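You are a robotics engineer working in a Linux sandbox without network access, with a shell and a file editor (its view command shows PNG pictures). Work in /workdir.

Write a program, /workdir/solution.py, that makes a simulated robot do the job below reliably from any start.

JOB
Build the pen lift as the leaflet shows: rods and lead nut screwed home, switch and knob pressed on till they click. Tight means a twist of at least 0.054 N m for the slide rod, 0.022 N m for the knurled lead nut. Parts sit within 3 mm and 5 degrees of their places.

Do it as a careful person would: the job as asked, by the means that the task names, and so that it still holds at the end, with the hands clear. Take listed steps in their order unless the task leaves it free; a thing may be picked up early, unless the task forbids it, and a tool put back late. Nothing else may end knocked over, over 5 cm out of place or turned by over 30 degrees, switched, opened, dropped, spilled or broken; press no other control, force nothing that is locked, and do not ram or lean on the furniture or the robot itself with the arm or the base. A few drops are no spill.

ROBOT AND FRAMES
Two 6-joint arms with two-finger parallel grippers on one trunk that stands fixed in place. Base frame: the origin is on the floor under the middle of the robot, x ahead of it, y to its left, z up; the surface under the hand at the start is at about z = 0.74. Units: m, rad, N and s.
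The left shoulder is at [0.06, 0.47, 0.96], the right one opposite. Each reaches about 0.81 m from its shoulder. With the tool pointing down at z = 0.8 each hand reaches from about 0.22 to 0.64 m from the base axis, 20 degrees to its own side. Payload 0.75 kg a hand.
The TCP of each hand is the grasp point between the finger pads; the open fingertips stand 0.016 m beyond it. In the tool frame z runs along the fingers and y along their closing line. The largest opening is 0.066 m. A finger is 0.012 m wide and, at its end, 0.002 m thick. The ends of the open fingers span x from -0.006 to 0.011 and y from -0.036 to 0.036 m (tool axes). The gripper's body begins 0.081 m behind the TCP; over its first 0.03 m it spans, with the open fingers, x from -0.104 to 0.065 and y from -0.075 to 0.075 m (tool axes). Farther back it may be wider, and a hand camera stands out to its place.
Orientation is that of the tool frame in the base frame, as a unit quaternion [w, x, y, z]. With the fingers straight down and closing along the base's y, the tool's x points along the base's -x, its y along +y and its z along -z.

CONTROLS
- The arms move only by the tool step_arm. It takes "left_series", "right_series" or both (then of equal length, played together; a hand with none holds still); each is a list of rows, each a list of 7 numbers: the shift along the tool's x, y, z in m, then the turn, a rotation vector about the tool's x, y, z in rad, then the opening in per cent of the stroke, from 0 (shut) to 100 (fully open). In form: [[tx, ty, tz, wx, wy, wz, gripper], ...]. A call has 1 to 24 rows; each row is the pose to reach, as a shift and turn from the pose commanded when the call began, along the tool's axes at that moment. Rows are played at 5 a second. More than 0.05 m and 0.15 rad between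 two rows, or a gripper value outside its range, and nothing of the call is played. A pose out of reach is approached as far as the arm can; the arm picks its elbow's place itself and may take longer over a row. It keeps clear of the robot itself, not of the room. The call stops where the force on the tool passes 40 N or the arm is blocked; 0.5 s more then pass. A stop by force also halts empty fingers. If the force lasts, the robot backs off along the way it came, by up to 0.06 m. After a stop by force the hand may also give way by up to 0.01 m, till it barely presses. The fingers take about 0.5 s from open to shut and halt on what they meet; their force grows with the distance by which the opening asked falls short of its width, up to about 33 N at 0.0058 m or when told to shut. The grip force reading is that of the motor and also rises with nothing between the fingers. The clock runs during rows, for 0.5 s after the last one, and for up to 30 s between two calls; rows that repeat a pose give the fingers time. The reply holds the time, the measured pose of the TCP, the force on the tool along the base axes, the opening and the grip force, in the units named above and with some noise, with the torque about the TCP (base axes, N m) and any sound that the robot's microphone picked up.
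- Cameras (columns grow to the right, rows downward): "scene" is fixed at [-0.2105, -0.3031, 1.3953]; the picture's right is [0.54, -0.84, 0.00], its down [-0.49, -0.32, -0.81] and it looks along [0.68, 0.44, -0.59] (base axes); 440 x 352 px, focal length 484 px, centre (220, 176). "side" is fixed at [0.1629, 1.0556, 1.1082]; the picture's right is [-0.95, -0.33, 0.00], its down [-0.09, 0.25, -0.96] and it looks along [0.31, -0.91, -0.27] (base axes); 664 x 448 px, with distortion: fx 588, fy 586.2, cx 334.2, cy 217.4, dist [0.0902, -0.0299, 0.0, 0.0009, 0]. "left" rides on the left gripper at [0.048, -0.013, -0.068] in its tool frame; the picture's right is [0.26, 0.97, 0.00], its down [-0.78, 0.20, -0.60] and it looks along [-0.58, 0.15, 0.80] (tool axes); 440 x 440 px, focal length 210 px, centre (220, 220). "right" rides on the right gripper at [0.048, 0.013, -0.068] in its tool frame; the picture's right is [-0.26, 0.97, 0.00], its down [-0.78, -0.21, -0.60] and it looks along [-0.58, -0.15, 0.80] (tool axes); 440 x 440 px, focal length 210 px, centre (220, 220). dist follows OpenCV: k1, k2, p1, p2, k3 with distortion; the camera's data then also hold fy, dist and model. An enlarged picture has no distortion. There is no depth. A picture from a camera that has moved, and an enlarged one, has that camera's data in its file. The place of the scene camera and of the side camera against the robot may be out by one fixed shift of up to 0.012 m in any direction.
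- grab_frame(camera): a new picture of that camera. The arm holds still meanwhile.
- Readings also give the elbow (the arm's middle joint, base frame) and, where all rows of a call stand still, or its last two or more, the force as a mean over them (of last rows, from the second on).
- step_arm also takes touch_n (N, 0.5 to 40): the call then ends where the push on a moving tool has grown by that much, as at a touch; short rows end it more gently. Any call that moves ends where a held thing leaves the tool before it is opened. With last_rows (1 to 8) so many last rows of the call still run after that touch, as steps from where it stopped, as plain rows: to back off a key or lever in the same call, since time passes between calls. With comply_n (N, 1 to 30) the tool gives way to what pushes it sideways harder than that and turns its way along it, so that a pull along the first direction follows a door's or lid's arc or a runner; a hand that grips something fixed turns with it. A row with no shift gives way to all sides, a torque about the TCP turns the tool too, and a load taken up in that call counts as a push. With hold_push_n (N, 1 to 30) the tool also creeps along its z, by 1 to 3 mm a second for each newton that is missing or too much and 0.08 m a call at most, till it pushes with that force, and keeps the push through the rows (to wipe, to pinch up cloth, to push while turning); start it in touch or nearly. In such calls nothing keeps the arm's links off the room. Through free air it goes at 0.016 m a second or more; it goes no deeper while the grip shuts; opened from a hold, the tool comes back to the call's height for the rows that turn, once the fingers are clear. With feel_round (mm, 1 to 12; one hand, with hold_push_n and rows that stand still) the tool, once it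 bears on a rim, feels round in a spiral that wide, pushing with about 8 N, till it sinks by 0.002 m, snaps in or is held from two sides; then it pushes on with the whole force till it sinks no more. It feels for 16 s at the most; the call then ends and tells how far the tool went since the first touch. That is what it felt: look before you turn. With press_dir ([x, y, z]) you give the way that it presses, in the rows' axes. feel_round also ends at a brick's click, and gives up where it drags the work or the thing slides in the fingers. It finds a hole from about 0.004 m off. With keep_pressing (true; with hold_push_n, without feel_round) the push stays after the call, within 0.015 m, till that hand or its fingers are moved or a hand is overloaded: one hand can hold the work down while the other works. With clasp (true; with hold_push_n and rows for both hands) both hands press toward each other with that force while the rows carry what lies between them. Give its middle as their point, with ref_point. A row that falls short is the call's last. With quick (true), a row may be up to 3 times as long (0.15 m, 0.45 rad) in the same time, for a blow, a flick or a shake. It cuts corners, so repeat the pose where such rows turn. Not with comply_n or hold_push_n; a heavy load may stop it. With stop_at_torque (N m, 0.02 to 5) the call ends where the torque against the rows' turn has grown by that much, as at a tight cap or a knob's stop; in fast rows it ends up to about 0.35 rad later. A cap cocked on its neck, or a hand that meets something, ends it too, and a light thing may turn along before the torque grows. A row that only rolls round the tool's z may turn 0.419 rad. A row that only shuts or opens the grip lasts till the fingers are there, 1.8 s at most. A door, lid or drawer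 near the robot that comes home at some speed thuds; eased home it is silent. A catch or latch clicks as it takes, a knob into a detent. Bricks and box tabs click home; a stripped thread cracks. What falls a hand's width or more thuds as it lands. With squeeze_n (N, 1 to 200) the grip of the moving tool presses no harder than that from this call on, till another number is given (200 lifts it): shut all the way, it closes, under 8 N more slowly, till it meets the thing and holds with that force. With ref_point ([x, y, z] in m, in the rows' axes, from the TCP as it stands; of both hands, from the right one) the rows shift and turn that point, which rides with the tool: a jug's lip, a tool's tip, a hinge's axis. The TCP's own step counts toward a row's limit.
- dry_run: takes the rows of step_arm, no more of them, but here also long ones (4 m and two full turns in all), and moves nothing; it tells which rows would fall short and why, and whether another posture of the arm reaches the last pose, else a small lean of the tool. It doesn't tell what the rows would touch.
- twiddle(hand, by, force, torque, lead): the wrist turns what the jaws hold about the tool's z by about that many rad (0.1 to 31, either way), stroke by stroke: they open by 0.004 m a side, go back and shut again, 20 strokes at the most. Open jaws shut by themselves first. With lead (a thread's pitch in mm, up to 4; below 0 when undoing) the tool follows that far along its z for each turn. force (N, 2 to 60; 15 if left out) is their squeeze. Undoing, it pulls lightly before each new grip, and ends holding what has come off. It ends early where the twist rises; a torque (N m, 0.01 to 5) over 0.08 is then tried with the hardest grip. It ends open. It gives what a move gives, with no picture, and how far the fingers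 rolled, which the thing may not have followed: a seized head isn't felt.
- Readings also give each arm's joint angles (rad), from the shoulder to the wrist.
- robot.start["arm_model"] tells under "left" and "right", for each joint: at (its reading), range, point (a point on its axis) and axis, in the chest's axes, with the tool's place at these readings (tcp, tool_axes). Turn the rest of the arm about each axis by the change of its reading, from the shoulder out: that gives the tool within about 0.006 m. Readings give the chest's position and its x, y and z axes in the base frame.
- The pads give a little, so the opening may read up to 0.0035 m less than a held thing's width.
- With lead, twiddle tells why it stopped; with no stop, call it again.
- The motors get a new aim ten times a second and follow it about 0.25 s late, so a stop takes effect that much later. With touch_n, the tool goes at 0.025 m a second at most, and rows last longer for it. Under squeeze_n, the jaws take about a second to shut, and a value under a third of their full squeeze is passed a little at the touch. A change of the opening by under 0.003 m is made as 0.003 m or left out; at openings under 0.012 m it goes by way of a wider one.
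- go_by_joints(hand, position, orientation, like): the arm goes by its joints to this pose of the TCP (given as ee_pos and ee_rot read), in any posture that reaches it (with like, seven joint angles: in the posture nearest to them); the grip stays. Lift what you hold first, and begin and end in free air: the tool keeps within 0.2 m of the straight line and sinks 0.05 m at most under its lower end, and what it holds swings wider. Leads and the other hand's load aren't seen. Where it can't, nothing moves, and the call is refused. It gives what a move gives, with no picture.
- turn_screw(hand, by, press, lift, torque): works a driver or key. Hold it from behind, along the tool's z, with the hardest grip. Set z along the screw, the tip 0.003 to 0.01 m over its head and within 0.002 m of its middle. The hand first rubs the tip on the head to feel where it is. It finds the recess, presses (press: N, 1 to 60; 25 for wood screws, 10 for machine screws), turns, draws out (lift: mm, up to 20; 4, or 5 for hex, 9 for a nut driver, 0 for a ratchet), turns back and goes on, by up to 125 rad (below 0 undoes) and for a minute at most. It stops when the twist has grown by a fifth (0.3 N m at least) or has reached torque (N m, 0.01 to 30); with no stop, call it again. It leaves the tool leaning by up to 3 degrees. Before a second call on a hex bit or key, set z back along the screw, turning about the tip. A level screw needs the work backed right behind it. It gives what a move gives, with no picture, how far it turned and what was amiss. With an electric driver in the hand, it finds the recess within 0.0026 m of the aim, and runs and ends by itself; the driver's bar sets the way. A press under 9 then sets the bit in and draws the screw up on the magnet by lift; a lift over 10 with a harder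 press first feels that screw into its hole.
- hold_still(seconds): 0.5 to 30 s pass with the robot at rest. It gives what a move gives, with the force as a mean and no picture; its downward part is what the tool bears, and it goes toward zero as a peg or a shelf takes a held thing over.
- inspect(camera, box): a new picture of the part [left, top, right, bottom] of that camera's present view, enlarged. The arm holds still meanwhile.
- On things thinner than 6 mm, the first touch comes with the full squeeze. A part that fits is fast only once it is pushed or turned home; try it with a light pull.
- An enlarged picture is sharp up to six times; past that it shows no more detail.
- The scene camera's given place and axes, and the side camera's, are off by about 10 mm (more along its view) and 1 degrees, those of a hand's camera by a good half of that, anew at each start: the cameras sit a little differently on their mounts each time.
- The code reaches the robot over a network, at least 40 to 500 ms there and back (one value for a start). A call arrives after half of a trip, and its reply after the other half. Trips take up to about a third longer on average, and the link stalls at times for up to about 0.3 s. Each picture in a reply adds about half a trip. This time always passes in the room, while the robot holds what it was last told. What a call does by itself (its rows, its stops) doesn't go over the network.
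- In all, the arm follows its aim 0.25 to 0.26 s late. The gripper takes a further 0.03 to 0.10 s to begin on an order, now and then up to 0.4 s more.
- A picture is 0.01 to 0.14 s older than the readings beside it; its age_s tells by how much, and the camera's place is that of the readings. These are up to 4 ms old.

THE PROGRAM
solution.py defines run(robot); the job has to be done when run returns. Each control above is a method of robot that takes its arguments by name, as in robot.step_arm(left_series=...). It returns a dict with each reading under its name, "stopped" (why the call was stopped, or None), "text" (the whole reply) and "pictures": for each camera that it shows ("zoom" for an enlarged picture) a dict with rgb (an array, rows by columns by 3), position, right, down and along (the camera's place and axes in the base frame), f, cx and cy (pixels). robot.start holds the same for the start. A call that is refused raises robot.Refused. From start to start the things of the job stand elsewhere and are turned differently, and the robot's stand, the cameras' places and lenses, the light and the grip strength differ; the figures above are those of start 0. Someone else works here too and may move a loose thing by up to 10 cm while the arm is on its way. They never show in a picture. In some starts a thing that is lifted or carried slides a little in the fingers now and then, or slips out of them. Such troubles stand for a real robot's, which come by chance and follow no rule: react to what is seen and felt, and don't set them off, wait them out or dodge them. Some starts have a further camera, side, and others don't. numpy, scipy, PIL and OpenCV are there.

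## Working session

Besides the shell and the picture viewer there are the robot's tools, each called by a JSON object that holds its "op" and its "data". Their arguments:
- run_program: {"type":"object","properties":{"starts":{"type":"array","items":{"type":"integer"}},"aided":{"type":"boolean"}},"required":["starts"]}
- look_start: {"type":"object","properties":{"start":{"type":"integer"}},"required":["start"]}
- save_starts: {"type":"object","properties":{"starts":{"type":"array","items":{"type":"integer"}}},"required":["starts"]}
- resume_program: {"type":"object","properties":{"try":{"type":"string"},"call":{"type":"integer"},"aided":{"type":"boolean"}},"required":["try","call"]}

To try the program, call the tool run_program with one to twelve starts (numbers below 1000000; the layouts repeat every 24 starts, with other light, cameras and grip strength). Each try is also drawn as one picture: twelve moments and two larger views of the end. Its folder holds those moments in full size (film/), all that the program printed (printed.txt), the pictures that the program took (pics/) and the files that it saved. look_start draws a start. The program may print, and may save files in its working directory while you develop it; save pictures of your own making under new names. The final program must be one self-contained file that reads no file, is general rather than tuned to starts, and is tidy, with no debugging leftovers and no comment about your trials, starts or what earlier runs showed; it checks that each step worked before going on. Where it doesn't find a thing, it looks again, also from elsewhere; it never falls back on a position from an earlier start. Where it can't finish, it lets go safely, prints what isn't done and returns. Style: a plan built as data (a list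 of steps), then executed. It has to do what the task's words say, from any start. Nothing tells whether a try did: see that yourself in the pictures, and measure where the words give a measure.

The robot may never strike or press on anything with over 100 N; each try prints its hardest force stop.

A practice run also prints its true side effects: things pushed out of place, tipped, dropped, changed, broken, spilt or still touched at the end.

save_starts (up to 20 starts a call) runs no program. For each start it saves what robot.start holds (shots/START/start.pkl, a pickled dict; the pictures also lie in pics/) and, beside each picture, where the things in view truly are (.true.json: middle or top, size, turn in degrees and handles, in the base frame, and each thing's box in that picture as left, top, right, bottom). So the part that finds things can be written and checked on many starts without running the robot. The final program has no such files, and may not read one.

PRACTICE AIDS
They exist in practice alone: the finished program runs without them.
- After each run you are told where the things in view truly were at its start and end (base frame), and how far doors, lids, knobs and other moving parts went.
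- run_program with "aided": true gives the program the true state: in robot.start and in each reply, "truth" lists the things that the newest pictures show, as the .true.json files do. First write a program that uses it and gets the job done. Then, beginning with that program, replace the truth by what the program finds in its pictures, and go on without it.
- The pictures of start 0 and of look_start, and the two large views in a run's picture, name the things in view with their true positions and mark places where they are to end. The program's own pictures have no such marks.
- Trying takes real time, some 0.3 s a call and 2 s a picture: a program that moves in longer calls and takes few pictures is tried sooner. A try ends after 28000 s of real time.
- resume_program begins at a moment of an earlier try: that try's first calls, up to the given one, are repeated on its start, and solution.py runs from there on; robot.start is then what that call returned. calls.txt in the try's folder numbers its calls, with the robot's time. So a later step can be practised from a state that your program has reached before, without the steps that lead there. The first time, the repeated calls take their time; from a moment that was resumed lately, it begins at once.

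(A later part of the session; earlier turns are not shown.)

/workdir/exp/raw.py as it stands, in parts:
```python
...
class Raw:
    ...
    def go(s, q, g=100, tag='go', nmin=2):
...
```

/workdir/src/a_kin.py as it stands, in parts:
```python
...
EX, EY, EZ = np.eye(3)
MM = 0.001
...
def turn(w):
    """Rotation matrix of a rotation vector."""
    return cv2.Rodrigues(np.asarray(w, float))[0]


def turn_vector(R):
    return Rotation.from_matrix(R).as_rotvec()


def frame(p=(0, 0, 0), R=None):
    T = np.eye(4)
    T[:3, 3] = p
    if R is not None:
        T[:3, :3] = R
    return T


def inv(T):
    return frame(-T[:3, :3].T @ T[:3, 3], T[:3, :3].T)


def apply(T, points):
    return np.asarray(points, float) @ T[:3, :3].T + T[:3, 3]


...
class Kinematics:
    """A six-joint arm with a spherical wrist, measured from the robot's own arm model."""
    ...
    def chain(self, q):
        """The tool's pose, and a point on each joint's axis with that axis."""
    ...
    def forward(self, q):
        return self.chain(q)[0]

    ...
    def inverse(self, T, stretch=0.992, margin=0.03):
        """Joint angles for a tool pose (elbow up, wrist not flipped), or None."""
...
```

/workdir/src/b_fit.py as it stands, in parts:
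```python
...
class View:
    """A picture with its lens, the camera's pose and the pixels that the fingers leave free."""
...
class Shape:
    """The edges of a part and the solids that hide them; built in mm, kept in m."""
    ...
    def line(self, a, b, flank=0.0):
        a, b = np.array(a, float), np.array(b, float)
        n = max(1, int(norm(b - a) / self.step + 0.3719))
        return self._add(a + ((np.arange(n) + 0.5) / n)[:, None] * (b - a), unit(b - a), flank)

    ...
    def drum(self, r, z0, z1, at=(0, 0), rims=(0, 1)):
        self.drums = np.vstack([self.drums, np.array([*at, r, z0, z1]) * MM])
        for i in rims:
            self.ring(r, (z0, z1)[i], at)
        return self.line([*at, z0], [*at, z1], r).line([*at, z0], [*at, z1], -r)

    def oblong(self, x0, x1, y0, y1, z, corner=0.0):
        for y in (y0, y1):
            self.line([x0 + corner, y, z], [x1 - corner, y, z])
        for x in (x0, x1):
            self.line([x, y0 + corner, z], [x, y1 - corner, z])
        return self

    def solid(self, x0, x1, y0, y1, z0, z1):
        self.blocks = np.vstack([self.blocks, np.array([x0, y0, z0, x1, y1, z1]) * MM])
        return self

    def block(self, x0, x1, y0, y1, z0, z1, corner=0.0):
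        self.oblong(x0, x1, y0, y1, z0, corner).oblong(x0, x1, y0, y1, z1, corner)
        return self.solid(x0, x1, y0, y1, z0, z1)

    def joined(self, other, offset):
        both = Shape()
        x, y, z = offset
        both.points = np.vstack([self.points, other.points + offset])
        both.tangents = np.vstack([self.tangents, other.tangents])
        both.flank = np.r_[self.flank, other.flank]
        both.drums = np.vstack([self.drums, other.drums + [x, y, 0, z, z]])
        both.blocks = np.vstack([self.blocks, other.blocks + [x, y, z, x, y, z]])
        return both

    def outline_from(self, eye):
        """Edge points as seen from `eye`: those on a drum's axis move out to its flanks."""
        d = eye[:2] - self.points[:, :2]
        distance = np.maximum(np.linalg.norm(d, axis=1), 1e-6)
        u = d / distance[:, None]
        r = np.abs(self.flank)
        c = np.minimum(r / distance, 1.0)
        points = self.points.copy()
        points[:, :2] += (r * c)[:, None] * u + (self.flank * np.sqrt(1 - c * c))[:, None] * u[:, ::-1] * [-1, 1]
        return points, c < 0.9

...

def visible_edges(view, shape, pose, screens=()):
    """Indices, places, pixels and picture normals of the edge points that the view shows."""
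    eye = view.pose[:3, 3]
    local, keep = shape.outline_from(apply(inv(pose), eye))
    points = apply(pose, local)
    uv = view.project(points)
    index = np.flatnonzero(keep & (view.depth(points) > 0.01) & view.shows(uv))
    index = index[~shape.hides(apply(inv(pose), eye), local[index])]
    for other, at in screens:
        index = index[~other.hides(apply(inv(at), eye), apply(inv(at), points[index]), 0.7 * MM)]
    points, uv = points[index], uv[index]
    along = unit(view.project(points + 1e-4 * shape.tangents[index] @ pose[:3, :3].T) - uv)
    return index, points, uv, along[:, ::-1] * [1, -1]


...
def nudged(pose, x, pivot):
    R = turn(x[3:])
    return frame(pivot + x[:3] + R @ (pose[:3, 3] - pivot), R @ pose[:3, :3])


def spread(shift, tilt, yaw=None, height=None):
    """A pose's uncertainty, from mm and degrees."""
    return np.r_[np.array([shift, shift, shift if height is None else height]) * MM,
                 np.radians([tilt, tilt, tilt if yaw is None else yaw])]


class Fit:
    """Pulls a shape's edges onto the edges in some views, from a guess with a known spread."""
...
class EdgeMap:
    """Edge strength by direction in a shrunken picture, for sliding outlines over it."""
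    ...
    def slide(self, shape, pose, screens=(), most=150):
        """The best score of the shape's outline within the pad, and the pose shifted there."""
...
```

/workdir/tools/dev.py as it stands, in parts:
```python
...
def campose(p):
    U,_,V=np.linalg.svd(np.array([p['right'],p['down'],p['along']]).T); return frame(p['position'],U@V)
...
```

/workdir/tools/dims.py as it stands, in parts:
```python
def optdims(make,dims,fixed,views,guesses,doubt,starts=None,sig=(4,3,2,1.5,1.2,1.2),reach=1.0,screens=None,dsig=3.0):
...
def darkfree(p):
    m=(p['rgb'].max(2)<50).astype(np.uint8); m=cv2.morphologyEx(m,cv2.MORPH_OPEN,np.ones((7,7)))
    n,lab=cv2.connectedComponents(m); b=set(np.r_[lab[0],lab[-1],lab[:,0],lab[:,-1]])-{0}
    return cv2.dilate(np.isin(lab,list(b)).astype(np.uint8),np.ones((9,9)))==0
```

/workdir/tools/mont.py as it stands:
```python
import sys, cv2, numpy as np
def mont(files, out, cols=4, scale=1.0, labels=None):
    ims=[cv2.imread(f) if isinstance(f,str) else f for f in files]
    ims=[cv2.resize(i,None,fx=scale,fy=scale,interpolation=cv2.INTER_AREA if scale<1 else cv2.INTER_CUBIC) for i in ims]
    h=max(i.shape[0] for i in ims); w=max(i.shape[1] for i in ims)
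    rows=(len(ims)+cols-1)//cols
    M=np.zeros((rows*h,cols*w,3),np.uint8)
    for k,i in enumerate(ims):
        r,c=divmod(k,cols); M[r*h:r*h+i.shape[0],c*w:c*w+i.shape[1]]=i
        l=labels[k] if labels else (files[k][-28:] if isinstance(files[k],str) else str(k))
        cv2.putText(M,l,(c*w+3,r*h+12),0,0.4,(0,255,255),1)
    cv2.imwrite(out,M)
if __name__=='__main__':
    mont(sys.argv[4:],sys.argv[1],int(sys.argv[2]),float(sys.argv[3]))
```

View /workdir/view/m.png

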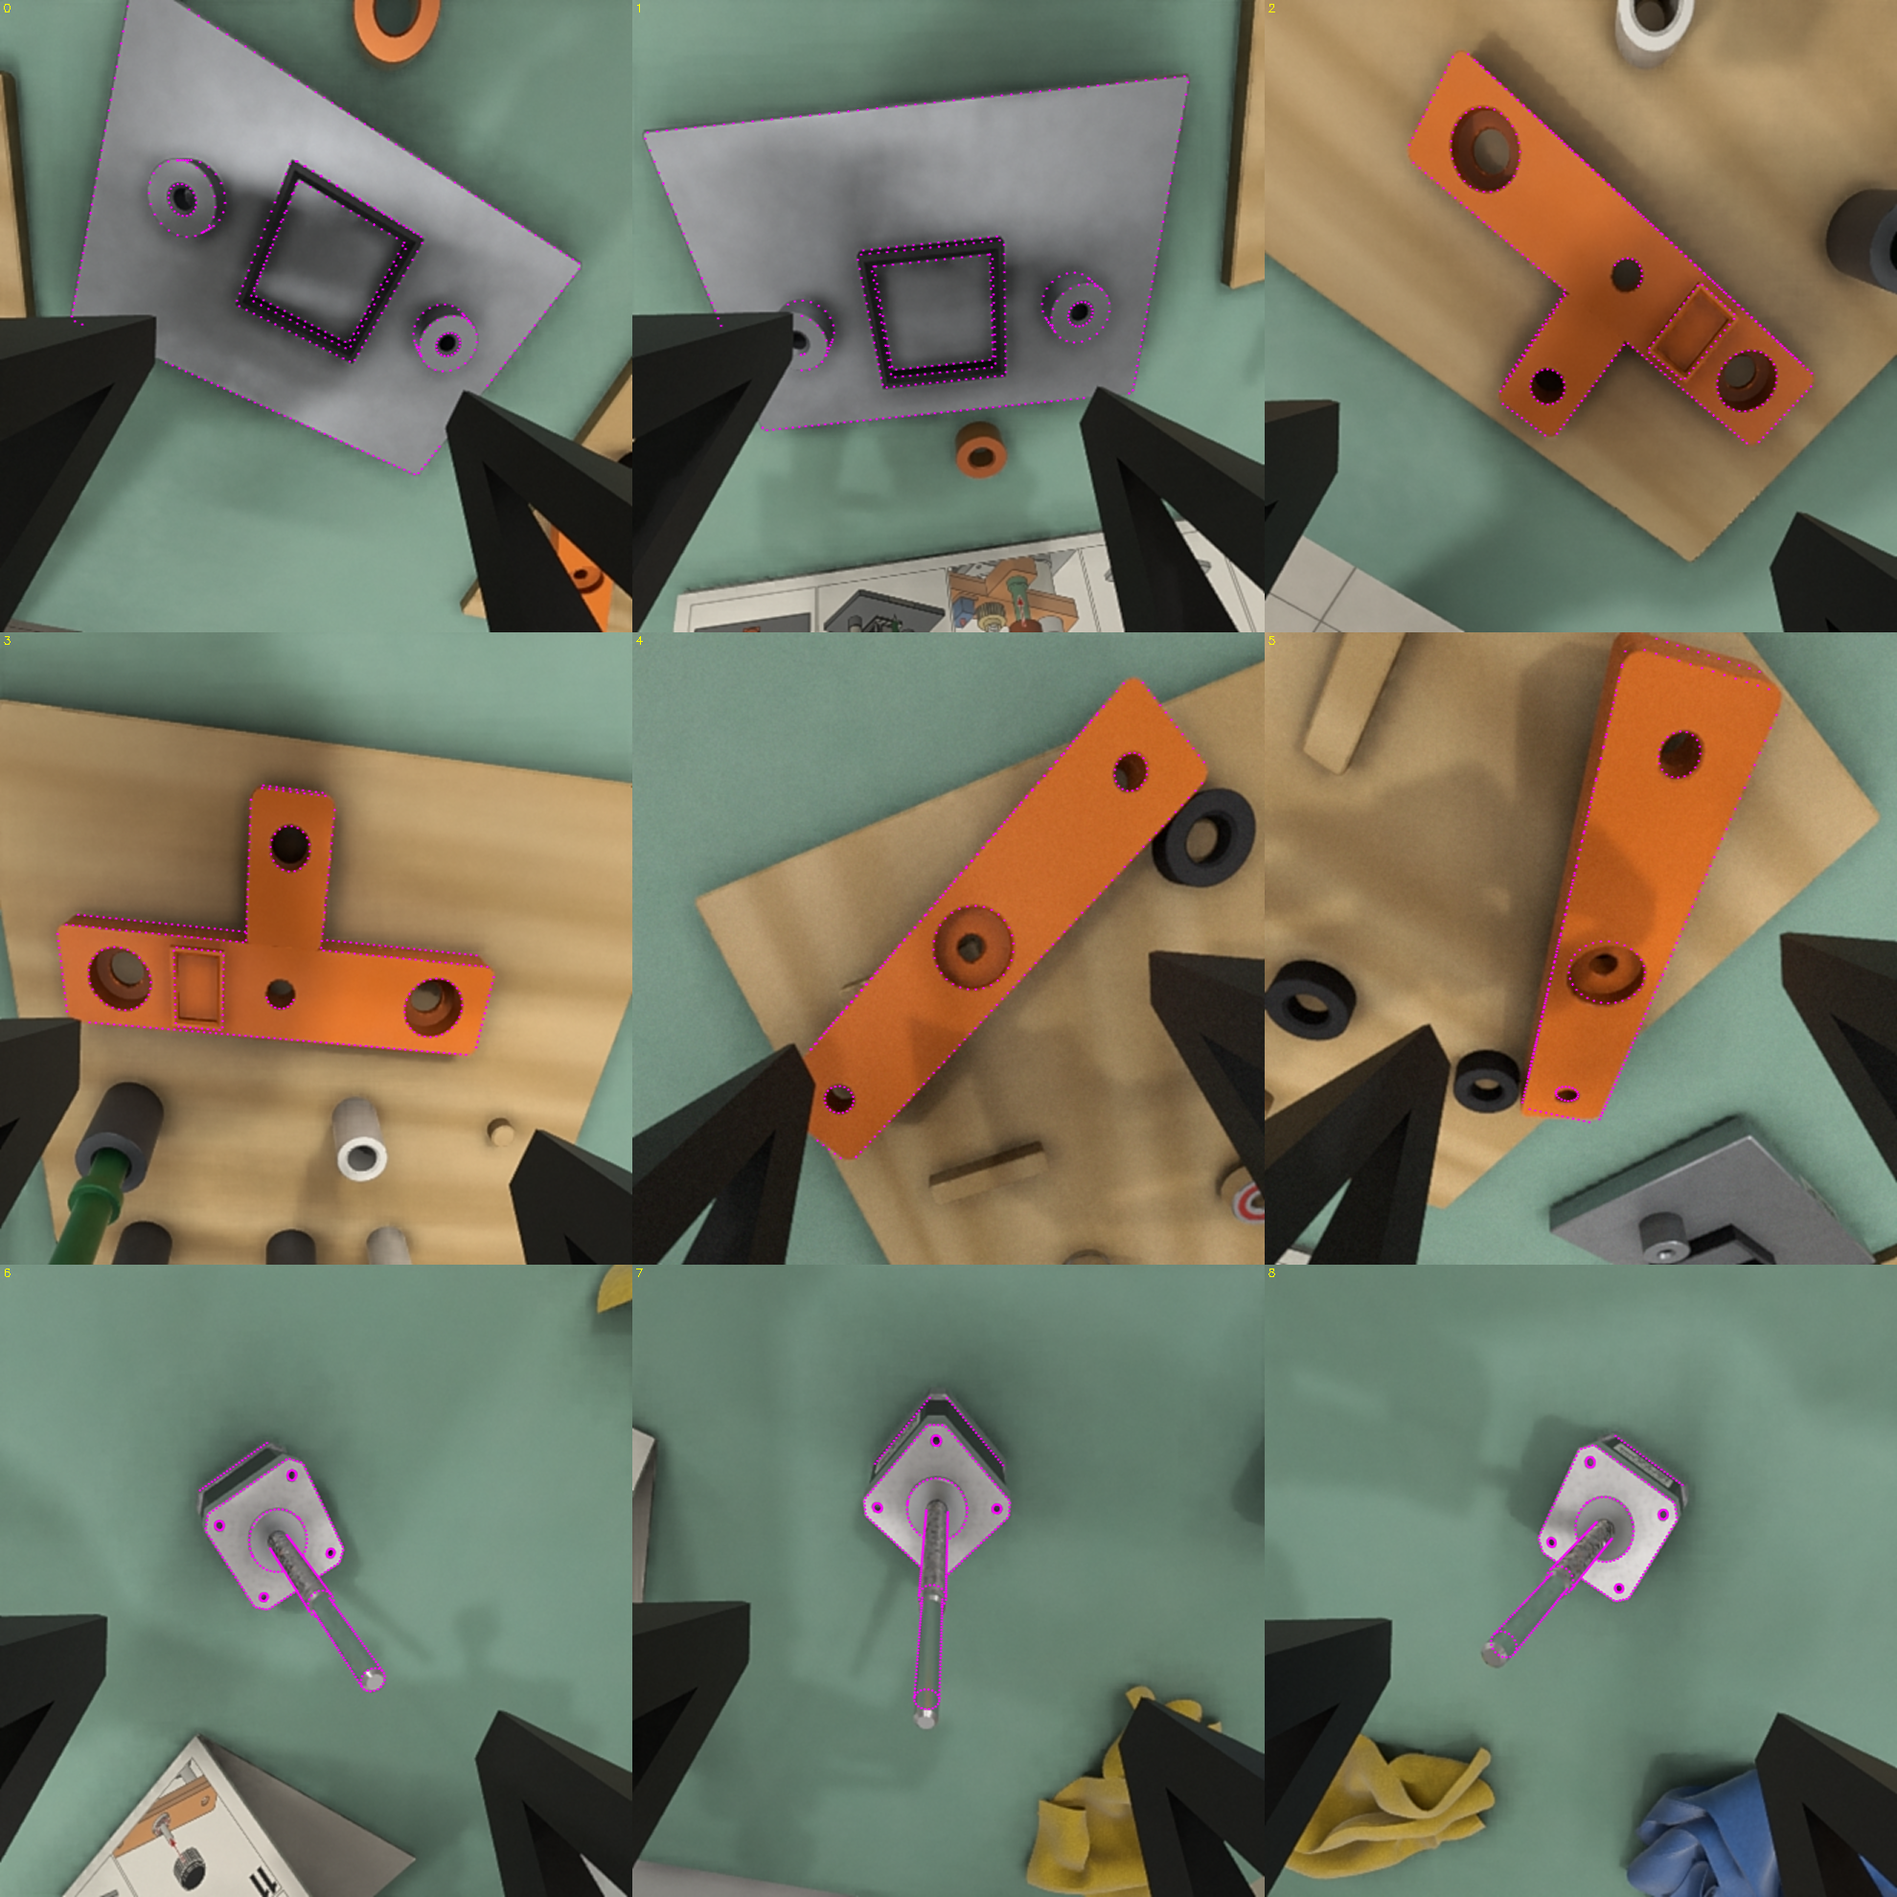

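```bash
cd /workdir; sed -n '1,/return d,P/p' /tmp/t.py > tools/dimhead.py; cat > /tmp/t.py <<'E'
exec(open('/workdir/tools/dimhead.py').read())
def base(L,W,t,bx,by,br,bz,hr,po,pi,pz,pm):
    s=Shape(3).oblong(-L,L,-W,W,t,2).oblong(-85,85,-55,55,0.5,2).solid(-85,85,-55,55,0,t-1)
    for x in (-bx,bx): s.drum(br,t,bz,(x,by)).ring(hr,bz,(x,by))
    py=by
    s.oblong(-po,po,py-po,py+po,t).oblong(-po,po,py-po,py+po,pz).oblong(-pi,pi,py-pi,py+pi,t).oblong(-pm,pm,py-pm,py+pm,pz)
    s.solid(-po,-pm,py-po,py+po,t,pz).solid(pm,po,py-po,py+po,t,pz).solid(-po,po,py-po,py-pm,t,pz).solid(-po,po,py+pm,py+po,t,pz)
    return s
T=frame([.507,.233,.74],turn(EZ*np.radians(-99)))
W=lambda I:[View(pic(L5[i]),campose(pic(L5[i])),darkfree(pic(L5[i]))) for i in I]
go(base,dict(L=84.3,W=54.3,t=14,bx=52,by=10,br=10.7,bz=30,hr=4.5,po=25.6,pi=21.5,pz=21.5,pm=22.5),('bx','bz'),V('zoom base')+W((0,4,5,6,3)),T,cell=2,scales=(.95,1,1.05),show=())
def lb(a,b,hr,hz,hi,x1,y1,x2,x3,y3,px,px2,pr,pz):
    s=Shape(4).block(-a,a,-b,b,0,9,2)
    for at in ((x1,y1),(x2,y1),(x3,y3)): s.drum(hr,9,hz,at).ring(hi,hz,at)
    return s.drum(pr,9,pz,(px2,y3))
vs=V('wide carriage')+V('wide sleeve')+W((1,2,3,6,7))
go(lb,dict(a=110,b=110,hr=11,hz=43,hi=6,x1=82,y1=81,x2=17,x3=84,y3=17,px=-3,px2=-60,pr=4.5,pz=14),('px',),vs,frame([.43,.47,.74],turn(EZ*np.radians(-87))),cell=2.5,scales=(.95,1,1.05),show=(0,5))
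def rb(a,b,x1,x2,x3,y1,pr,pr3,pz,rx1,rx2,ry,rw,rl,rz,x4,y4,pr4):
    s=Shape(4).block(-a,a,-b,b,0,9,2).drum(pr,9,pz,(x1,y1)).drum(pr,9,pz,(x2,y1)).drum(pr3,9,pz,(x3,y1)).drum(pr4,9,pz,(x4,y4))
    s.step=2
    for x in (rx1,rx2): s.block(x-rw,x+rw,ry-rl,ry+rl,9,rz)
    return s
vs=V('wide bridge')+V('wide bumper')+V('wide red-')+V('wide linear')+W(range(40,52))
d,P=go(rb,dict(a=110,b=110,x1=-78,x2=-20,x3=36,y1=77,pr=4.5,pr3=3.5,pz=14,rx1=-75,rx2=-2,ry=-62,rw=2.5,rl=19,rz=17,x4=72,y4=-62,pr4=5),(),vs,frame([.45,-.02,.74],turn(EZ*np.radians(-90))),cell=2.5,scales=(.95,1,1.05),yaws=(-3,0,3),show=(1,11,16,21))
def ring(r,h,ri,**k):
    s=Shape(1).drum(r,0,h).ring(ri,h)
    for v in k.values(): s.ring(v,h)
    return s
K=dict(pad=150,scales=(.85,.9,.95,1,1.05,1.1,1.15),show=(1,))
def at(x,y,z): return frame([x,y,z])
go(ring,dict(r=9,h=34,ri=5.5),('r',),V('zoom sleeve',0),at(.443,.473,.749),**K)
go(ring,dict(r=11,h=10,ri=6),('r',),V('zoom bumper',0),at(.47,0,.749),**K)
go(ring,dict(r=9.5,h=8,ri=3.5,a=7.8,b=4.7),('r',),V('zoom red-',0),at(.47,-.056,.754),**K)
go(lambda r,h,a,b,g,g2:Shape(1).drum(r,0,h,rims=(1,)).ring(a,h).ring(b,h).ring(r,g).ring(r,g2),dict(r=9.5,h=29,a=7.8,b=5.5,g=4,g2=25),('r','h'),V('zoom linear',0),at(.409,-.076,.749),**K)
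go(lambda r,h,c,t,ri:Shape(1).drum(r,0,h).drum(c,h,t).ring(ri,t),dict(r=10.8,h=12,c=6,t=16,ri=4.3),('r',),V('zoom nut',0),at(.272,-.073,.74),**K)
K['pad']=250
go(lambda r,h,c,t:Shape(1).drum(r,0,h).drum(c,h,t,rims=(1,)),dict(r=13,h=15,c=12.3,t=17),('r',),V('zoom knob',0),at(.59,-.14,.74),**K)
mont(ims,'view/m.png',4,.72)
E
python3 /tmp/t.py
```

```text
L=84.69(0.07) W=54.64(0.05) t=13.36(0.14) by=10.08(0.04) br=10.59(0.03) hr=4.45(0.03) po=25.63(0.03) pi=22.11(3.00) pz=21.29(0.14) pm=21.36(0.04) sup [0.83 0.84 0.77 0.8  0.84 0.87 0.72 0.71 0.68 0.81]
a=106.65(1.20) b=108.63(1.22) hr=11.26(0.13) hz=44.59(0.49) hi=6.24(0.09) x1=75.33(0.87) y1=76.71(0.87) x2=10.65(0.19) x3=77.63(0.89) y3=13.06(0.19) px2=-65.45(0.75) pr=1.44(0.08) pz=13.85(0.47) sup [0.62 0.57 0.66 0.6  0.75 0.48 0.63 0.61 0.66 0.58 0.67 0.42 0.6  0.64 0.61]
a=111.35(1.01) b=111.30(1.01) x1=-79.37(0.72) x2=-20.38(0.20) x3=36.61(0.34) y1=77.48(0.71) pr=4.71(0.05) pr3=3.85(0.05) pz=10.54(0.09) rx1=-76.45(0.70) rx2=-1.37(0.07) ry=-63.06(0.57) rw=3.83(0.04) rl=19.91(0.19) rz=16.03(0.12) x4=76.71(0.70) y4=-63.29(0.58) pr4=5.25(0.07) sup [0.62 0.68 0.58 0.52 0.37 0.51 0.74 0.59 0.5  0.6  0.76 0.73 0.72 0.59 0.66 0.73 0.57 0.77 0.64 0.45 0.66 0.68 0.77 0.71 0.79 0.69 0.66 0.75 0.65 0.65 0.79 0.66]
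h=31.80(0.63) ri=5.41(0.02) sup [0.84 0.89 0.84 0.81 0.68]
h=9.49(0.08) ri=6.53(0.01) sup [0.8  0.73 0.77 0.83 0.84]
h=9.15(0.11) ri=3.85(0.01) a=8.03(0.01) b=5.32(0.01) sup [0.78 0.7  0.71 0.85 0.79]
a=7.99(0.01) b=5.24(0.02) g=4.61(0.20) g2=24.97(0.07) sup [0.54 0.63 0.7  0.58 0.61]
h=11.37(0.17) c=6.19(0.01) t=16.58(0.22) ri=4.34(0.01) sup [0.57 0.53 0.56 0.55 0.57]
h=12.52(0.12) c=12.42(0.02) t=14.58(0.11) sup [0.61 0.51 0.55 0.64 0.72]
```

View /workdir/view/m.png

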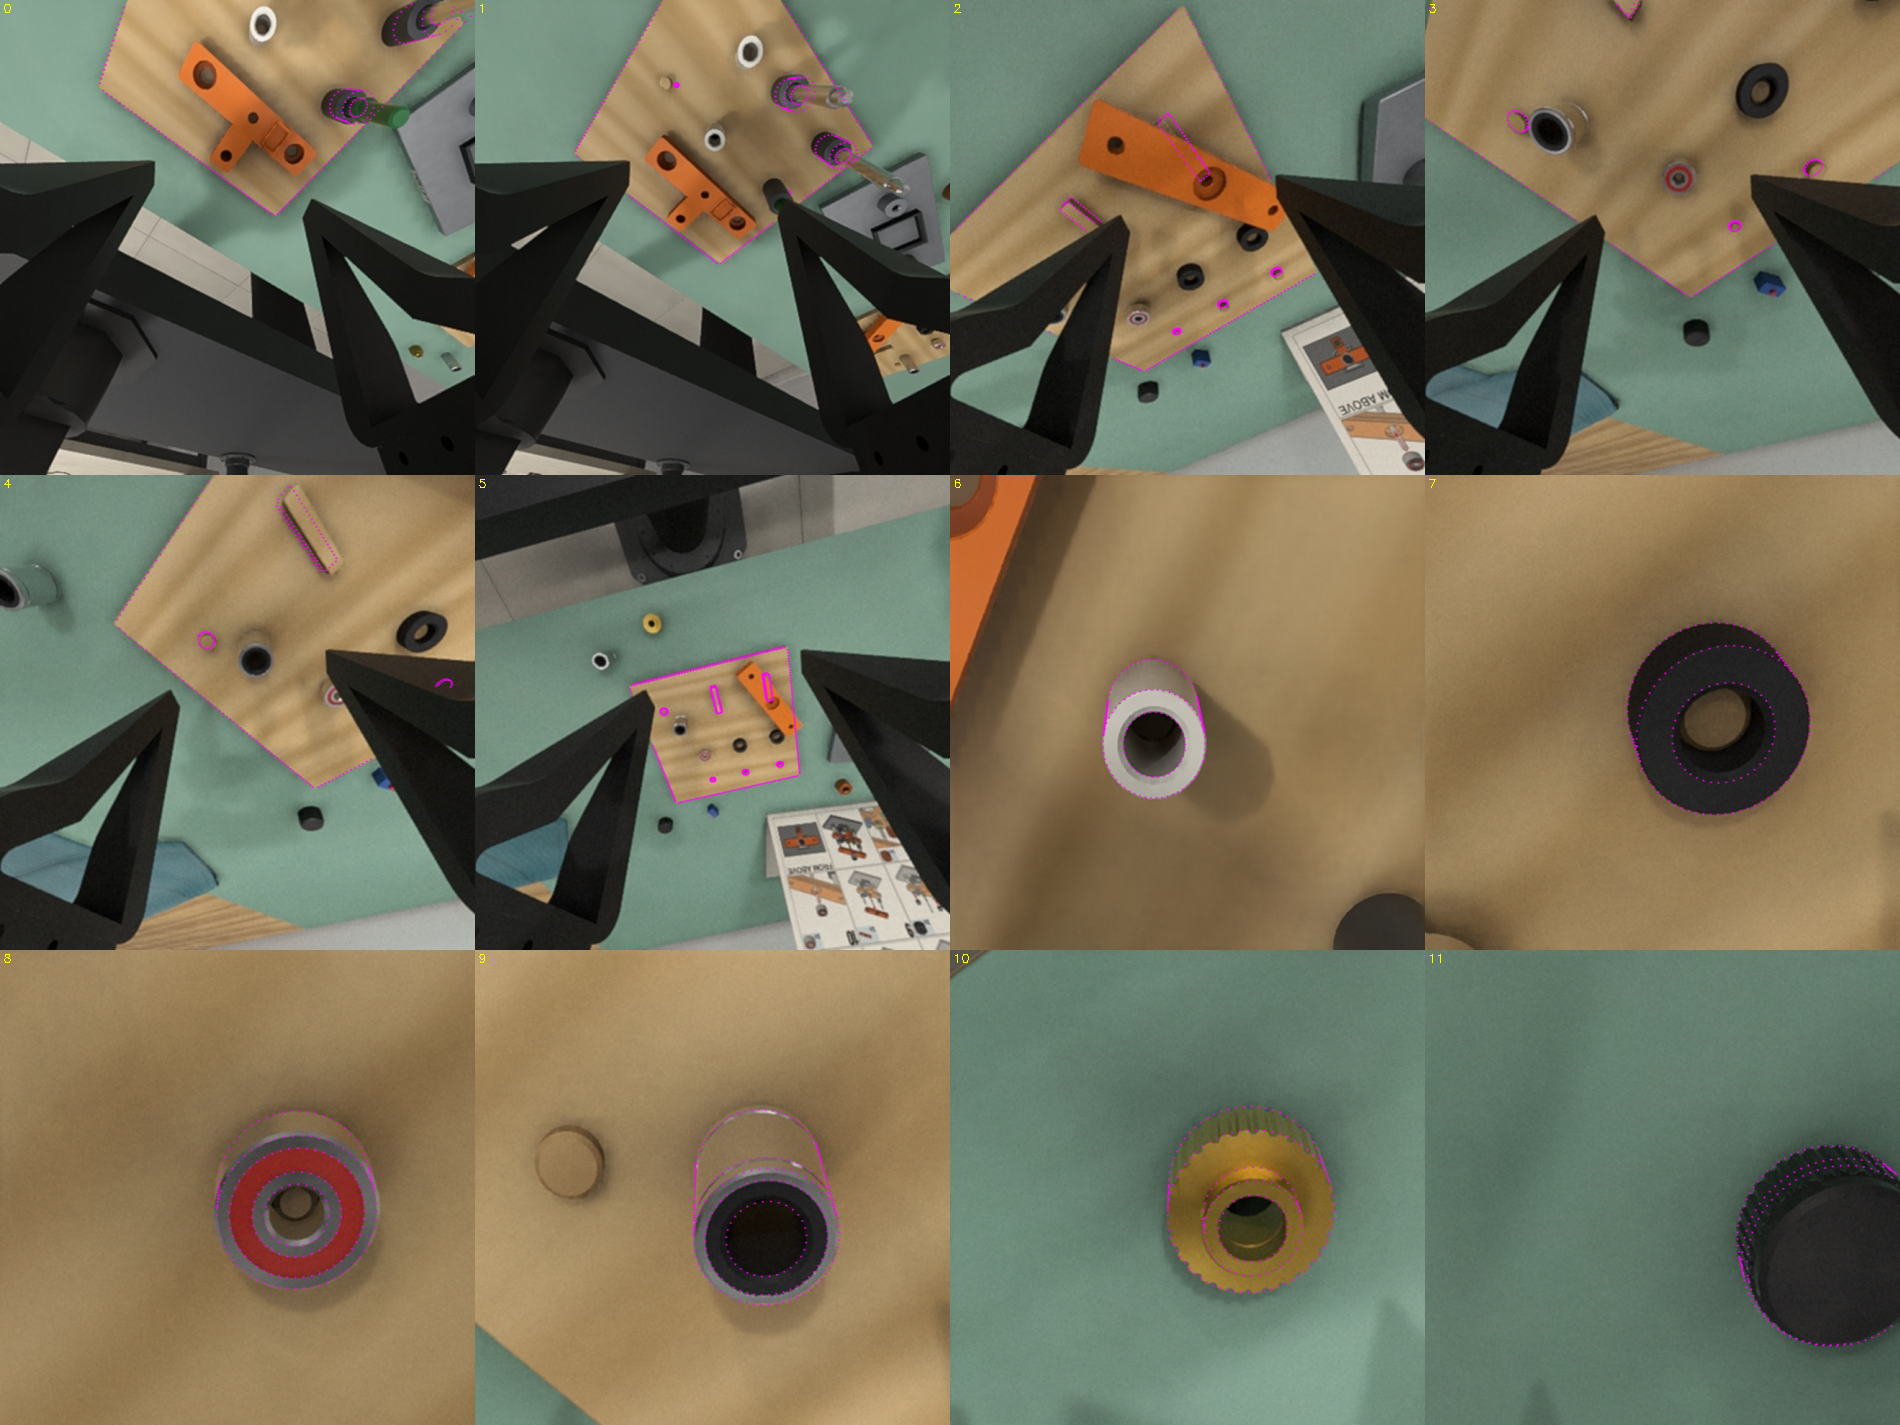

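```bash
cd /workdir; python3 - <<'E'
import re
s=open('src/b_fit.py').read()
a=s.index('    def joined'); b=s.index('    def outline_from')
s=s[:a]+s[b:]
s=s.replace('''def visible_edges(''','''class Group:
    """Several shapes that move as one."""

    def __init__(self, members):
        self.members = [(shape, at, inv(at)) for shape, at in members]
        self.points = np.vstack([apply(at, shape.points) for shape, at in members])
        self.tangents = np.vstack([shape.tangents @ at[:3, :3].T for shape, at in members])

    def outline_from(self, eye):
        parts = [(at, *shape.outline_from(apply(back, eye))) for shape, at, back in self.members]
        return np.vstack([apply(at, p) for at, p, _ in parts]), np.concatenate([keep for _, _, keep in parts])

    def hides(self, eye, points, grow=-0.15 * MM):
        return np.any([shape.hides(apply(back, eye), apply(back, points), grow)
                       for shape, _, back in self.members], axis=0)


def visible_edges(''',1)
open('src/b_fit.py','w').write(s)
E
cat > /tmp/t.py <<'E'
exec(open('/workdir/tools/dimhead.py').read())
def base(L=84.7,W=54.7,t=13.6,bx=52,by=10,br=10.6,bz=30,hr=4.45,po=25.6,pz=21.4,pm=21.4):
    s=Shape(4).oblong(-L,L,-W,W,t,2).oblong(-85,85,-55,55,0.5,2).solid(-85,85,-55,55,0,t-1)
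    for x in (-bx,bx): s.drum(br,t,bz,(x,by)).ring(hr,bz,(x,by))
    py=by
    s.oblong(-po,po,py-po,py+po,t).oblong(-po,po,py-po,py+po,pz).oblong(-pm,pm,py-pm,py+pm,t).oblong(-pm,pm,py-pm,py+pm,pz)
    s.solid(-po,-pm,py-po,py+po,t,pz).solid(pm,po,py-po,py+po,t,pz).solid(-po,po,py-po,py-pm,t,pz).solid(-po,po,py+pm,py+po,t,pz)
    return s
def car(L=70,w=15,h=16,aw=11.9,al=55.9,bx=52,br=9.85,cr=4.7,py=42,pr=5.8):
    s=Shape(4).solid(-L,L,-w,w,0,h).solid(-aw,aw,-al,0,0,h)
    for z in (0,h):
        s.line([-L+2,w,z],[L-2,w,z]).line([-aw+2,-al,z],[aw-2,-al,z])
        for k in (-1,1): s.line([k*L,-w+2,z],[k*L,w-2,z]).line([k*aw,-w,z],[k*(L-2),-w,z]).line([k*aw,-w,z],[k*aw,-al+2,z])
    for k in (-1,1): s.ring(br,h,(k*bx,0))
    return s.ring(cr,h).ring(pr,h,(0,-py))
B=base(); C=car()
ring=lambda r,h,ri:Shape(4).drum(r,0,h).ring(ri,h)
def F(x,y,z,a=0): return frame(np.array([x,y,z])*MM,turn(EZ*np.radians(a)))
fix=[(ring(9,34,5.4),F(504,496,749)),(ring(9,34,5.4),F(443,473,749)),(ring(11,10,6),F(470,0,749)),(ring(9.5,29,8),F(298,-144,740)),(ring(9.5,29,8),F(409,-76,749)),(ring(10.8,11,5),F(272,-73,740))]
def scene(la,lb,lx,ly,lyaw,hr,hz,x1,y1,x2,x3,y3,ra,rb,rx,ry,cx,cy,cyaw,bx,by,byaw):
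    l=Shape(5).block(-la,la,-lb,lb,0,9,2)
    for at in ((x1,y1),(x2,y1),(x3,y3)): l.drum(hr,9,hz,at)
    r=Shape(5).block(-ra,ra,-rb,rb,0,9,2)
    return Group([(l,F(lx,ly,740,lyaw)),(r,F(rx,ry,740,-90)),(C,F(cx,cy,749,cyaw)),(B,F(bx,by,740,byaw))]+fix)
d=dict(la=110,lb=110,lx=433,ly=466,lyaw=-90,hr=11.4,hz=45,x1=77,y1=78,x2=11,x3=79,y3=13.5,ra=110,rb=110,rx=450,ry=-20,cx=393.5,cy=440,cyaw=-90,bx=507,by=233,byaw=-102)
vs=[];meta=[]
for run in ('005_start0','005_start24','005_start48','006_start0'):
    D=pickle.load(open('runs/%s/log.pkl'%run,'rb')); last={}; prev={}
    for r in D['log']:
        if 'clock' in r: prev[r['hand']]=last.get(r['hand']); last[r['hand']]=r
        elif r['tag']=='pic' or r['tag'].startswith('wide'):
            vs.append(View(pic(r),campose(pic(r)),darkfree(pic(r)))); meta.append(dict(run=run,hand=r['hand'],r=last[r['hand']],prev=prev[r['hand']],cam=vs[-1].pose,start={k:v for k,v in D['start'].items() if k!='pictures'}))
S=scene(**d); I=frame(); st=[]
for v,m in zip(vs,meta):
    E=EdgeMap(v,0.3,30); eye=v.pose[:3,3]
    T=max((E.slide(S,nudged(I,np.r_[0,0,dz,0,0,np.radians(y)],eye)) for y in (-4,-2,0,2,4) for dz in (-.008,.008)),key=lambda a:a[0])[1]
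    st.append(Fit([v],S,I,spread(20,4),T,10*MM).pose)
d,P=optdims(scene,d,(),vs,[I]*len(vs),spread(20,4),st,sig=(3,2,1.5,1.2),reach=2)
for v,m,T in zip(vs,meta,P):
    f=Fit([v],scene(**d),I,spread(30,6),T,1*MM,pivot=apply(inv(T),v.pose[:3,3])); m['true']=inv(f.pose)@v.pose; m['H']=f.information; m['sup']=f.support; m['n']=f.count
pickle.dump(meta,open('view/ba.pkl','wb'))
E
time python3 /tmp/t.py
```

```text
la=109.85(0.02) lb=109.78(0.02) lx=435.02(0.03) ly=458.04(0.02) lyaw=-90.02(0.01) hr=11.34(0.01) hz=44.39(0.04) x1=70.02(0.04) y1=76.22(0.03) x2=4.98(0.03) x3=72.15(0.04) y3=12.08(0.03) ra=109.84(0.02) rb=109.83(0.02) rx=449.88(0.02) ry=-20.09(0.02) cx=392.89(0.02) cy=440.01(0.02) cyaw=-89.99(0.02) bx=507.38(0.02) by=232.77(0.03) byaw=-101.50(0.01) sup [0.83 0.8  0.8  0.82 0.77 0.72 0.76 0.77 0.77 0.81 0.82 0.75 0.78 0.8  0.76 0.81 0.79 0.7  0.8  0.74 0.77 0.76 0.63 0.74 0.8  0.77 0.8  0.83 0.81 0.73 0.75 0.75 0.74 0.78 0.76 0.77 0.83 0.73 0.77
 0.73 0.74 0.68 0.73 0.69 0.73 0.71 0.7  0.72 0.73 0.7  0.7  0.75 0.68 0.68 0.68 0.78 0.68 0.71 0.72 0.67 0.76 0.71 0.58 0.7  0.69 0.65 0.82 0.66 0.68 0.71 0.82 0.73 0.66 0.75 0.74 0.73 0.83 0.68
 0.72 0.7  0.86 0.83 0.83 0.84 0.8  0.77 0.79 0.76 0.79 0.84 0.84 0.8  0.81 0.84 0.79 0.83 0.83 0.8  0.83 0.78 0.83 0.81 0.76 0.78 0.83 0.79 0.85 0.87 0.84 0.77 0.79 0.81 0.78 0.81 0.82 0.82 0.87
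 0.81 0.82 0.77 0.77 0.65 0.79 0.74 0.79 0.67 0.73 0.73 0.74 0.76 0.73 0.78 0.73 0.7  0.72 0.77 0.71 0.76 0.75 0.72 0.72 0.75 0.66 0.79 0.71 0.73 0.8  0.71 0.72 0.77 0.73 0.59 0.62 0.78 0.78 0.78
 0.83 0.74 0.72 0.71 0.68 0.82 0.8  0.8  0.75 0.7  0.72 0.61 0.75 0.78 0.83 0.76 0.8  0.75 0.65 0.77 0.76 0.63 0.69 0.7  0.78 0.61 0.6  0.58 0.8  0.78 0.81 0.66 0.68 0.71 0.73 0.75 0.65 0.74 0.75
 0.67 0.83 0.73 0.8  0.69 0.71 0.62 0.52 0.69 0.68 0.42 0.73 0.67 0.51 0.69 0.64 0.68 0.6  0.54 0.64 0.45 0.66 0.73 0.45 0.66 0.46 0.64 0.37 0.72 0.62 0.67 0.64 0.59 0.64 0.75 0.7  0.45 0.57 0.63
 0.66 0.75 0.41 0.6  0.67 0.69 0.57 0.78 0.83 0.65 0.7  0.78 0.78 0.76 0.8  0.76 0.81 0.77 0.84 0.81 0.89 0.81 0.78 0.82 0.84 0.82 0.74 0.78 0.74 0.81 0.77 0.69 0.75 0.81 0.77 0.83 0.77 0.7  0.
 0.71 0.82 0.73 0.78 0.66 0.7  0.71 0.68 0.7  0.76 0.69 0.64 0.81 0.73 0.76 0.68 0.69 0.7  0.67 0.73 0.7  0.7  0.68 0.71 0.69 0.72 0.7  0.83 0.95 0.93 0.65 0.74 0.65 0.94 0.63 0.65 0.77]
real	1m57.957s
user	1m56.388s
sys	0m1.921s
```

```bash
cd /workdir; cat > tools/errm.py <<'E'
exec(open('/workdir/tools/dev.py').read())
M=pickle.load(open('view/ba.pkl','rb'))
def readpose(r,h):
    q=r[h+'_ee_rot']; return frame(r[h+'_ee_pos'],Rotation.from_quat([*q[1:],q[0]]).as_matrix())
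X={}
for h in ('left','right'):
    Ts=[inv(readpose(s,h))@campose(s['pictures'][h]) for s in (pickle.load(open('shots/%d/start.pkl'%i,'rb')) for i in range(40))]
    X[h]=frame(np.mean([T[:3,3] for T in Ts],0),Rotation.from_matrix([T[:3,:3] for T in Ts]).mean().as_matrix())
def grav(k,q):
    T,P,A=k.chain(q)
    ms=[(2,0.8,(P[1]+P[2])/2),(3,0.7,(P[2]+P[3])/2),(5,0.7,P[3]+T[:3,2]*0.09),(6,0.1,apply(T,[-0.07,0,-0.11]))]
    return np.array([sum(m*9.81*np.cross(c-P[j],-EZ)@A[j] for n,m,c in ms if j<n) for j in range(6)])
def data(run,h):
    S=[m for m in M if m['run'] in run and m['hand']==h and m['sup']>0.62 and m['n']>150]
    k=Kinematics(S[0]['start'],h)
    for m in S:
        m['q']=k.inverse(m['cam']@inv(X[h]),1,-1); m['g']=grav(k,m['q']); m['s']=np.sign(m['r']['cmd']-m['prev']['cmd'])
        C=np.linalg.inv(m['H'])*2+np.diag(spread(.15,.03)**2); m['W']=np.linalg.cholesky(np.linalg.inv(C)).T
    return k,S
def err(k,m,dq,he,h):
    T=k.forward(m['q']+dq)@frame(he[:3])@X[h]@frame(R=turn(he[3:]))
    return np.r_[m['true'][:3,3]-T[:3,3],turn_vector(m['true'][:3,:3]@T[:3,:3].T)]
if __name__=='__main__':
  for h in X: print(X[h][:3,3]*1000,turn_vector(X[h][:3,:3]).round(4).tolist())
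  for run in (('005_start0','006_start0'),('005_start24',),('005_start48',)):
    for h in ('left','right'):
        k,S=data(run,h)
        for name,n,fn in (('off',6,lambda x,m:x),('off+g',12,lambda x,m:x[:6]+x[6:]*m['g']),('+back',18,lambda x,m:x[:6]+x[6:12]*m['g']+x[12:]*m['s']),('+sin',24,lambda x,m:x[:6]+x[6:12]*m['g']+x[12:18]*np.sin(m['q'])+x[18:]*np.cos(m['q']))):
            o=least_squares(lambda x:np.r_[np.concatenate([m['W']@err(k,m,fn(x[6:],m),x[:6],h) for m in S]),x/0.05],np.zeros(6+n),loss='soft_l1',max_nfev=10)
            E=np.array([err(k,m,fn(o.x[6:],m),o.x[:6],h) for m in S])*1000
            print(run[0],h,len(S),name,'mad',np.median(np.abs(E),0)*1.48,'he',o.x[:6]*1000,'\n      ',(o.x[6:]*1000).round(1).reshape(-1,6).tolist())
E
python3 tools/errm.py
```

```text
[ 47.55 -12.57 -67.95] [-0.544, -0.418, 1.2644]
[ 47.34  12.65 -68.9 ] [-0.4479, -0.5823, 1.7595]
005_start0 left 69 off mad [ 2.59  3.72  2.23 12.57 10.59  3.36] he [-5.53  3.48 -5.91 11.92 -2.05 14.38] 
       [[11.8, -1.5, -1.2, -37.6, -4.2, -12.9]]
005_start0 left 69 off+g mad [ 1.75  4.06  0.81 12.77 15.86  4.41] he [-4.4   2.21 -5.61 12.33 -2.54 14.59] 
       [[12.3, -0.6, -0.1, -36.2, -3.4, -13.3], [-0.0, 0.4, -0.5, -0.9, 1.9, 0.1]]
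005_start0 left 69 +back mad [ 3.64  2.88  1.32 13.   12.98  3.87] he [-6.04  4.57 -4.63 12.2  -1.32 15.5 ] 
       [[11.3, -0.3, -0.5, -36.2, -2.6, -13.4], [-0.0, -0.1, -0.4, -1.3, 1.4, 0.1], [-0.9, 1.1, 0.5, 0.6, 0.3, -1.0]]
005_start0 left 69 +sin mad [ 2.89  3.    1.04  5.28  9.78 19.08] he [-3.35  4.06 -4.03  5.08 -3.93 13.12] 
       [[9.6, -1.0, -0.2, -23.5, -1.7, -13.0], [0.0, 0.4, -0.5, -0.8, 0.4, 0.0], [1.6, 0.8, -0.2, 1.9, -2.1, 4.0], [9.5, -1.3, -1.7, -22.6, 0.9, 0.3]]
005_start0 right 66 off mad [1.   0.93 0.84 1.91 3.52 4.84] he [  1.99  -3.72  -2.81   6.67 -11.04  10.93] 
       [[-8.1, -1.0, 6.5, 19.4, -2.4, 15.1]]
005_start0 right 66 off+g mad [1.39 1.23 0.99 4.1  7.1  4.32] he [ 2.73 -3.92 -2.26  2.74 -8.33 14.94] 
       [[-6.3, -0.1, 0.3, 14.7, 0.7, 16.7], [0.0, -0.2, 1.4, -0.4, 0.8, 0.0]]
005_start0 right 66 +back mad [0.92 1.82 1.88 4.08 7.   2.27] he [ 1.63 -3.17 -1.75  3.58 -9.25 14.75] 
       [[-5.7, -0.2, 0.5, 16.8, 0.3, 17.2], [-0.0, 0.1, 0.9, -0.3, 0.1, 0.0], [0.3, 0.0, 0.3, -0.0, 0.1, -2.4]]
005_start0 right 66 +sin mad [1.25 0.86 0.83 3.11 5.23 3.24] he [ 2.3  -3.76 -2.64  5.08 -9.09 11.98] 
       [[-3.9, -0.1, 0.8, 9.7, 0.2, 14.8], [0.0, -0.0, 1.2, -0.1, -0.1, 0.0], [-2.8, 0.3, 0.6, 0.5, -0.1, -2.0], [-3.0, -0.6, -0.7, 9.3, 0.3, 5.3]]
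005_start24 left 40 off mad [2.08 1.4  0.94 5.78 6.33 2.29] he [ 1.07  3.65 -1.02 13.16  4.19  6.34] 
       [[14.8, 1.9, -0.4, -41.2, -7.8, -2.8]]
005_start24 left 40 off+g mad [ 3.97  6.53  2.21 21.94 12.72  8.29] he [ 0.7   3.72  1.87  5.52 -1.47 14.34] 
       [[2.8, 0.7, -0.4, -31.4, -3.1, -12.6], [-0.0, -0.4, -0.6, -0.8, 0.5, 0.1]]
005_start24 left 40 +back mad [ 4.88  7.28  3.16 36.79 22.15  8.91] he [ 2.55  5.04  2.19  4.06 -0.74 10.63] 
       [[0.4, 0.4, -0.4, -20.4, -1.7, -9.3], [-0.0, -0.0, -0.8, -0.6, 0.2, 0.0], [-1.1, -2.2, 1.6, -2.0, 0.2, 0.2]]
005_start24 left 40 +sin mad [1.45 1.43 1.6  4.04 2.82 1.49] he [ 0.09  2.56 -2.34 12.89  4.21  1.22] 
       [[11.3, -1.2, -0.6, -27.3, -6.1, 1.4], [0.0, 0.5, -0.1, -1.5, -0.8, 0.1], [3.5, 0.4, 1.9, 3.7, -4.6, -0.8], [8.6, -0.5, -2.2, -24.2, -1.1, 0.6]]
005_start24 right 39 off mad [1.44 0.87 1.14 2.91 6.54 1.07] he [  1.12   5.06 -15.09  -3.9   -4.39  10.19] 
       [[-9.8, 2.7, 1.8, 20.0, -3.1, 11.0]]
005_start24 right 39 off+g mad [ 3.29  3.75  2.85  5.71 33.27 40.27] he [ 0.43  2.77 -4.37 -0.46 -0.11  3.32] 
       [[-0.5, -0.7, 0.0, 3.4, 0.5, 2.9], [0.0, -2.3, 0.7, 0.3, 0.4, 0.0]]
005_start24 right 39 +back mad [ 3.26  2.68  3.23  7.02 28.53 37.61] he [ 0.53  3.47 -5.07 -0.61 -0.21  4.25] 
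       [[-0.9, -0.7, 0.1, 4.3, 0.6, 3.7], [0.0, -2.0, 1.1, 0.3, 0.5, 0.0], [0.5, 0.1, -0.7, -1.3, -1.3, 0.7]]
005_start24 right 39 +sin mad [ 3.22  3.72  3.26  4.8  30.04 37.73] he [ 0.21  2.56 -4.01 -0.43 -0.11  3.06] 
       [[-0.7, -0.6, 0.0, 3.0, 0.4, 2.6], [-0.0, -2.2, 0.6, 0.3, 0.3, 0.0], [-0.4, 0.0, -0.0, -0.4, 0.3, 0.0], [-0.5, -0.6, 0.4, 2.9, 0.4, 1.7]]
005_start48 left 38 off mad [ 1.98  0.91  0.92  4.1  10.66  2.56] he [-3.04 -3.61 -8.77 10.55  1.5   7.71] 
       [[18.1, 2.1, 1.9, -41.9, -5.8, -5.0]]
005_start48 left 38 off+g mad [ 3.93  3.56  1.7   4.25 10.61  6.55] he [-5.76 -6.2  -8.69  5.96 -3.85 15.29] 
       [[3.1, -0.4, -0.9, -44.3, -3.5, -14.2], [0.0, 1.1, -1.3, -1.1, 2.5, 0.1]]
005_start48 left 38 +back mad [4.31 3.88 1.02 7.3  7.66 2.2 ] he [-5.39 -4.87 -7.29  6.47 -2.83 13.38] 
       [[4.2, -1.1, -1.0, -41.8, -3.1, -12.1], [0.0, 0.5, -0.8, -1.5, 2.1, 0.1], [0.6, 0.6, 1.6, -1.3, -0.0, 0.2]]
005_start48 left 38 +sin mad [ 0.94  2.69  3.   10.99  3.1   1.82] he [-2.38 -4.25 -7.04  6.19 -0.41  7.09] 
       [[8.2, -0.9, 0.0, -21.8, -3.0, -5.7], [-0.0, -1.0, 0.7, -0.4, 1.2, 0.1], [5.3, 0.6, 0.4, 1.9, -3.2, 0.5], [4.9, -0.7, -1.9, -20.9, 1.4, 0.3]]
005_start48 right 26 off mad [2.01 0.95 1.61 2.64 6.53 1.11] he [-2.55  2.81 -2.88  1.48 -7.8   4.38] 
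       [[-8.8, 4.1, -0.9, 22.0, -1.8, 8.4]]
005_start48 right 26 off+g mad [1.72 1.21 2.17 3.17 4.2  2.92] he [-1.76  1.6  -1.94 -0.62 -5.67  7.64] 
       [[-5.1, 1.5, -0.5, 19.5, -0.3, 9.6], [0.0, 0.3, 0.0, -0.5, 1.4, 0.0]]
005_start48 right 26 +back mad [1.91 1.59 1.51 5.66 5.46 1.54] he [-2.28  1.91 -1.71 -0.46 -5.6   7.99] 
       [[-6.5, 1.5, -0.1, 19.0, -0.5, 9.9], [0.0, -0.3, 0.3, -0.4, 0.3, 0.1], [-0.1, -0.6, 0.1, -0.2, -0.8, -1.1]]
005_start48 right 26 +sin mad [1.51 1.25 2.17 3.04 4.83 2.22] he [-1.81  1.86 -2.34 -0.8  -2.96  7.68] 
       [[-3.3, 0.3, -0.4, 9.4, -0.1, 8.0], [0.0, 0.6, -0.2, -0.1, 0.7, 0.1], [-2.2, -0.4, 0.1, 0.1, -0.5, -0.3], [-2.2, 0.6, -1.2, 9.1, 1.3, 5.1]]
```

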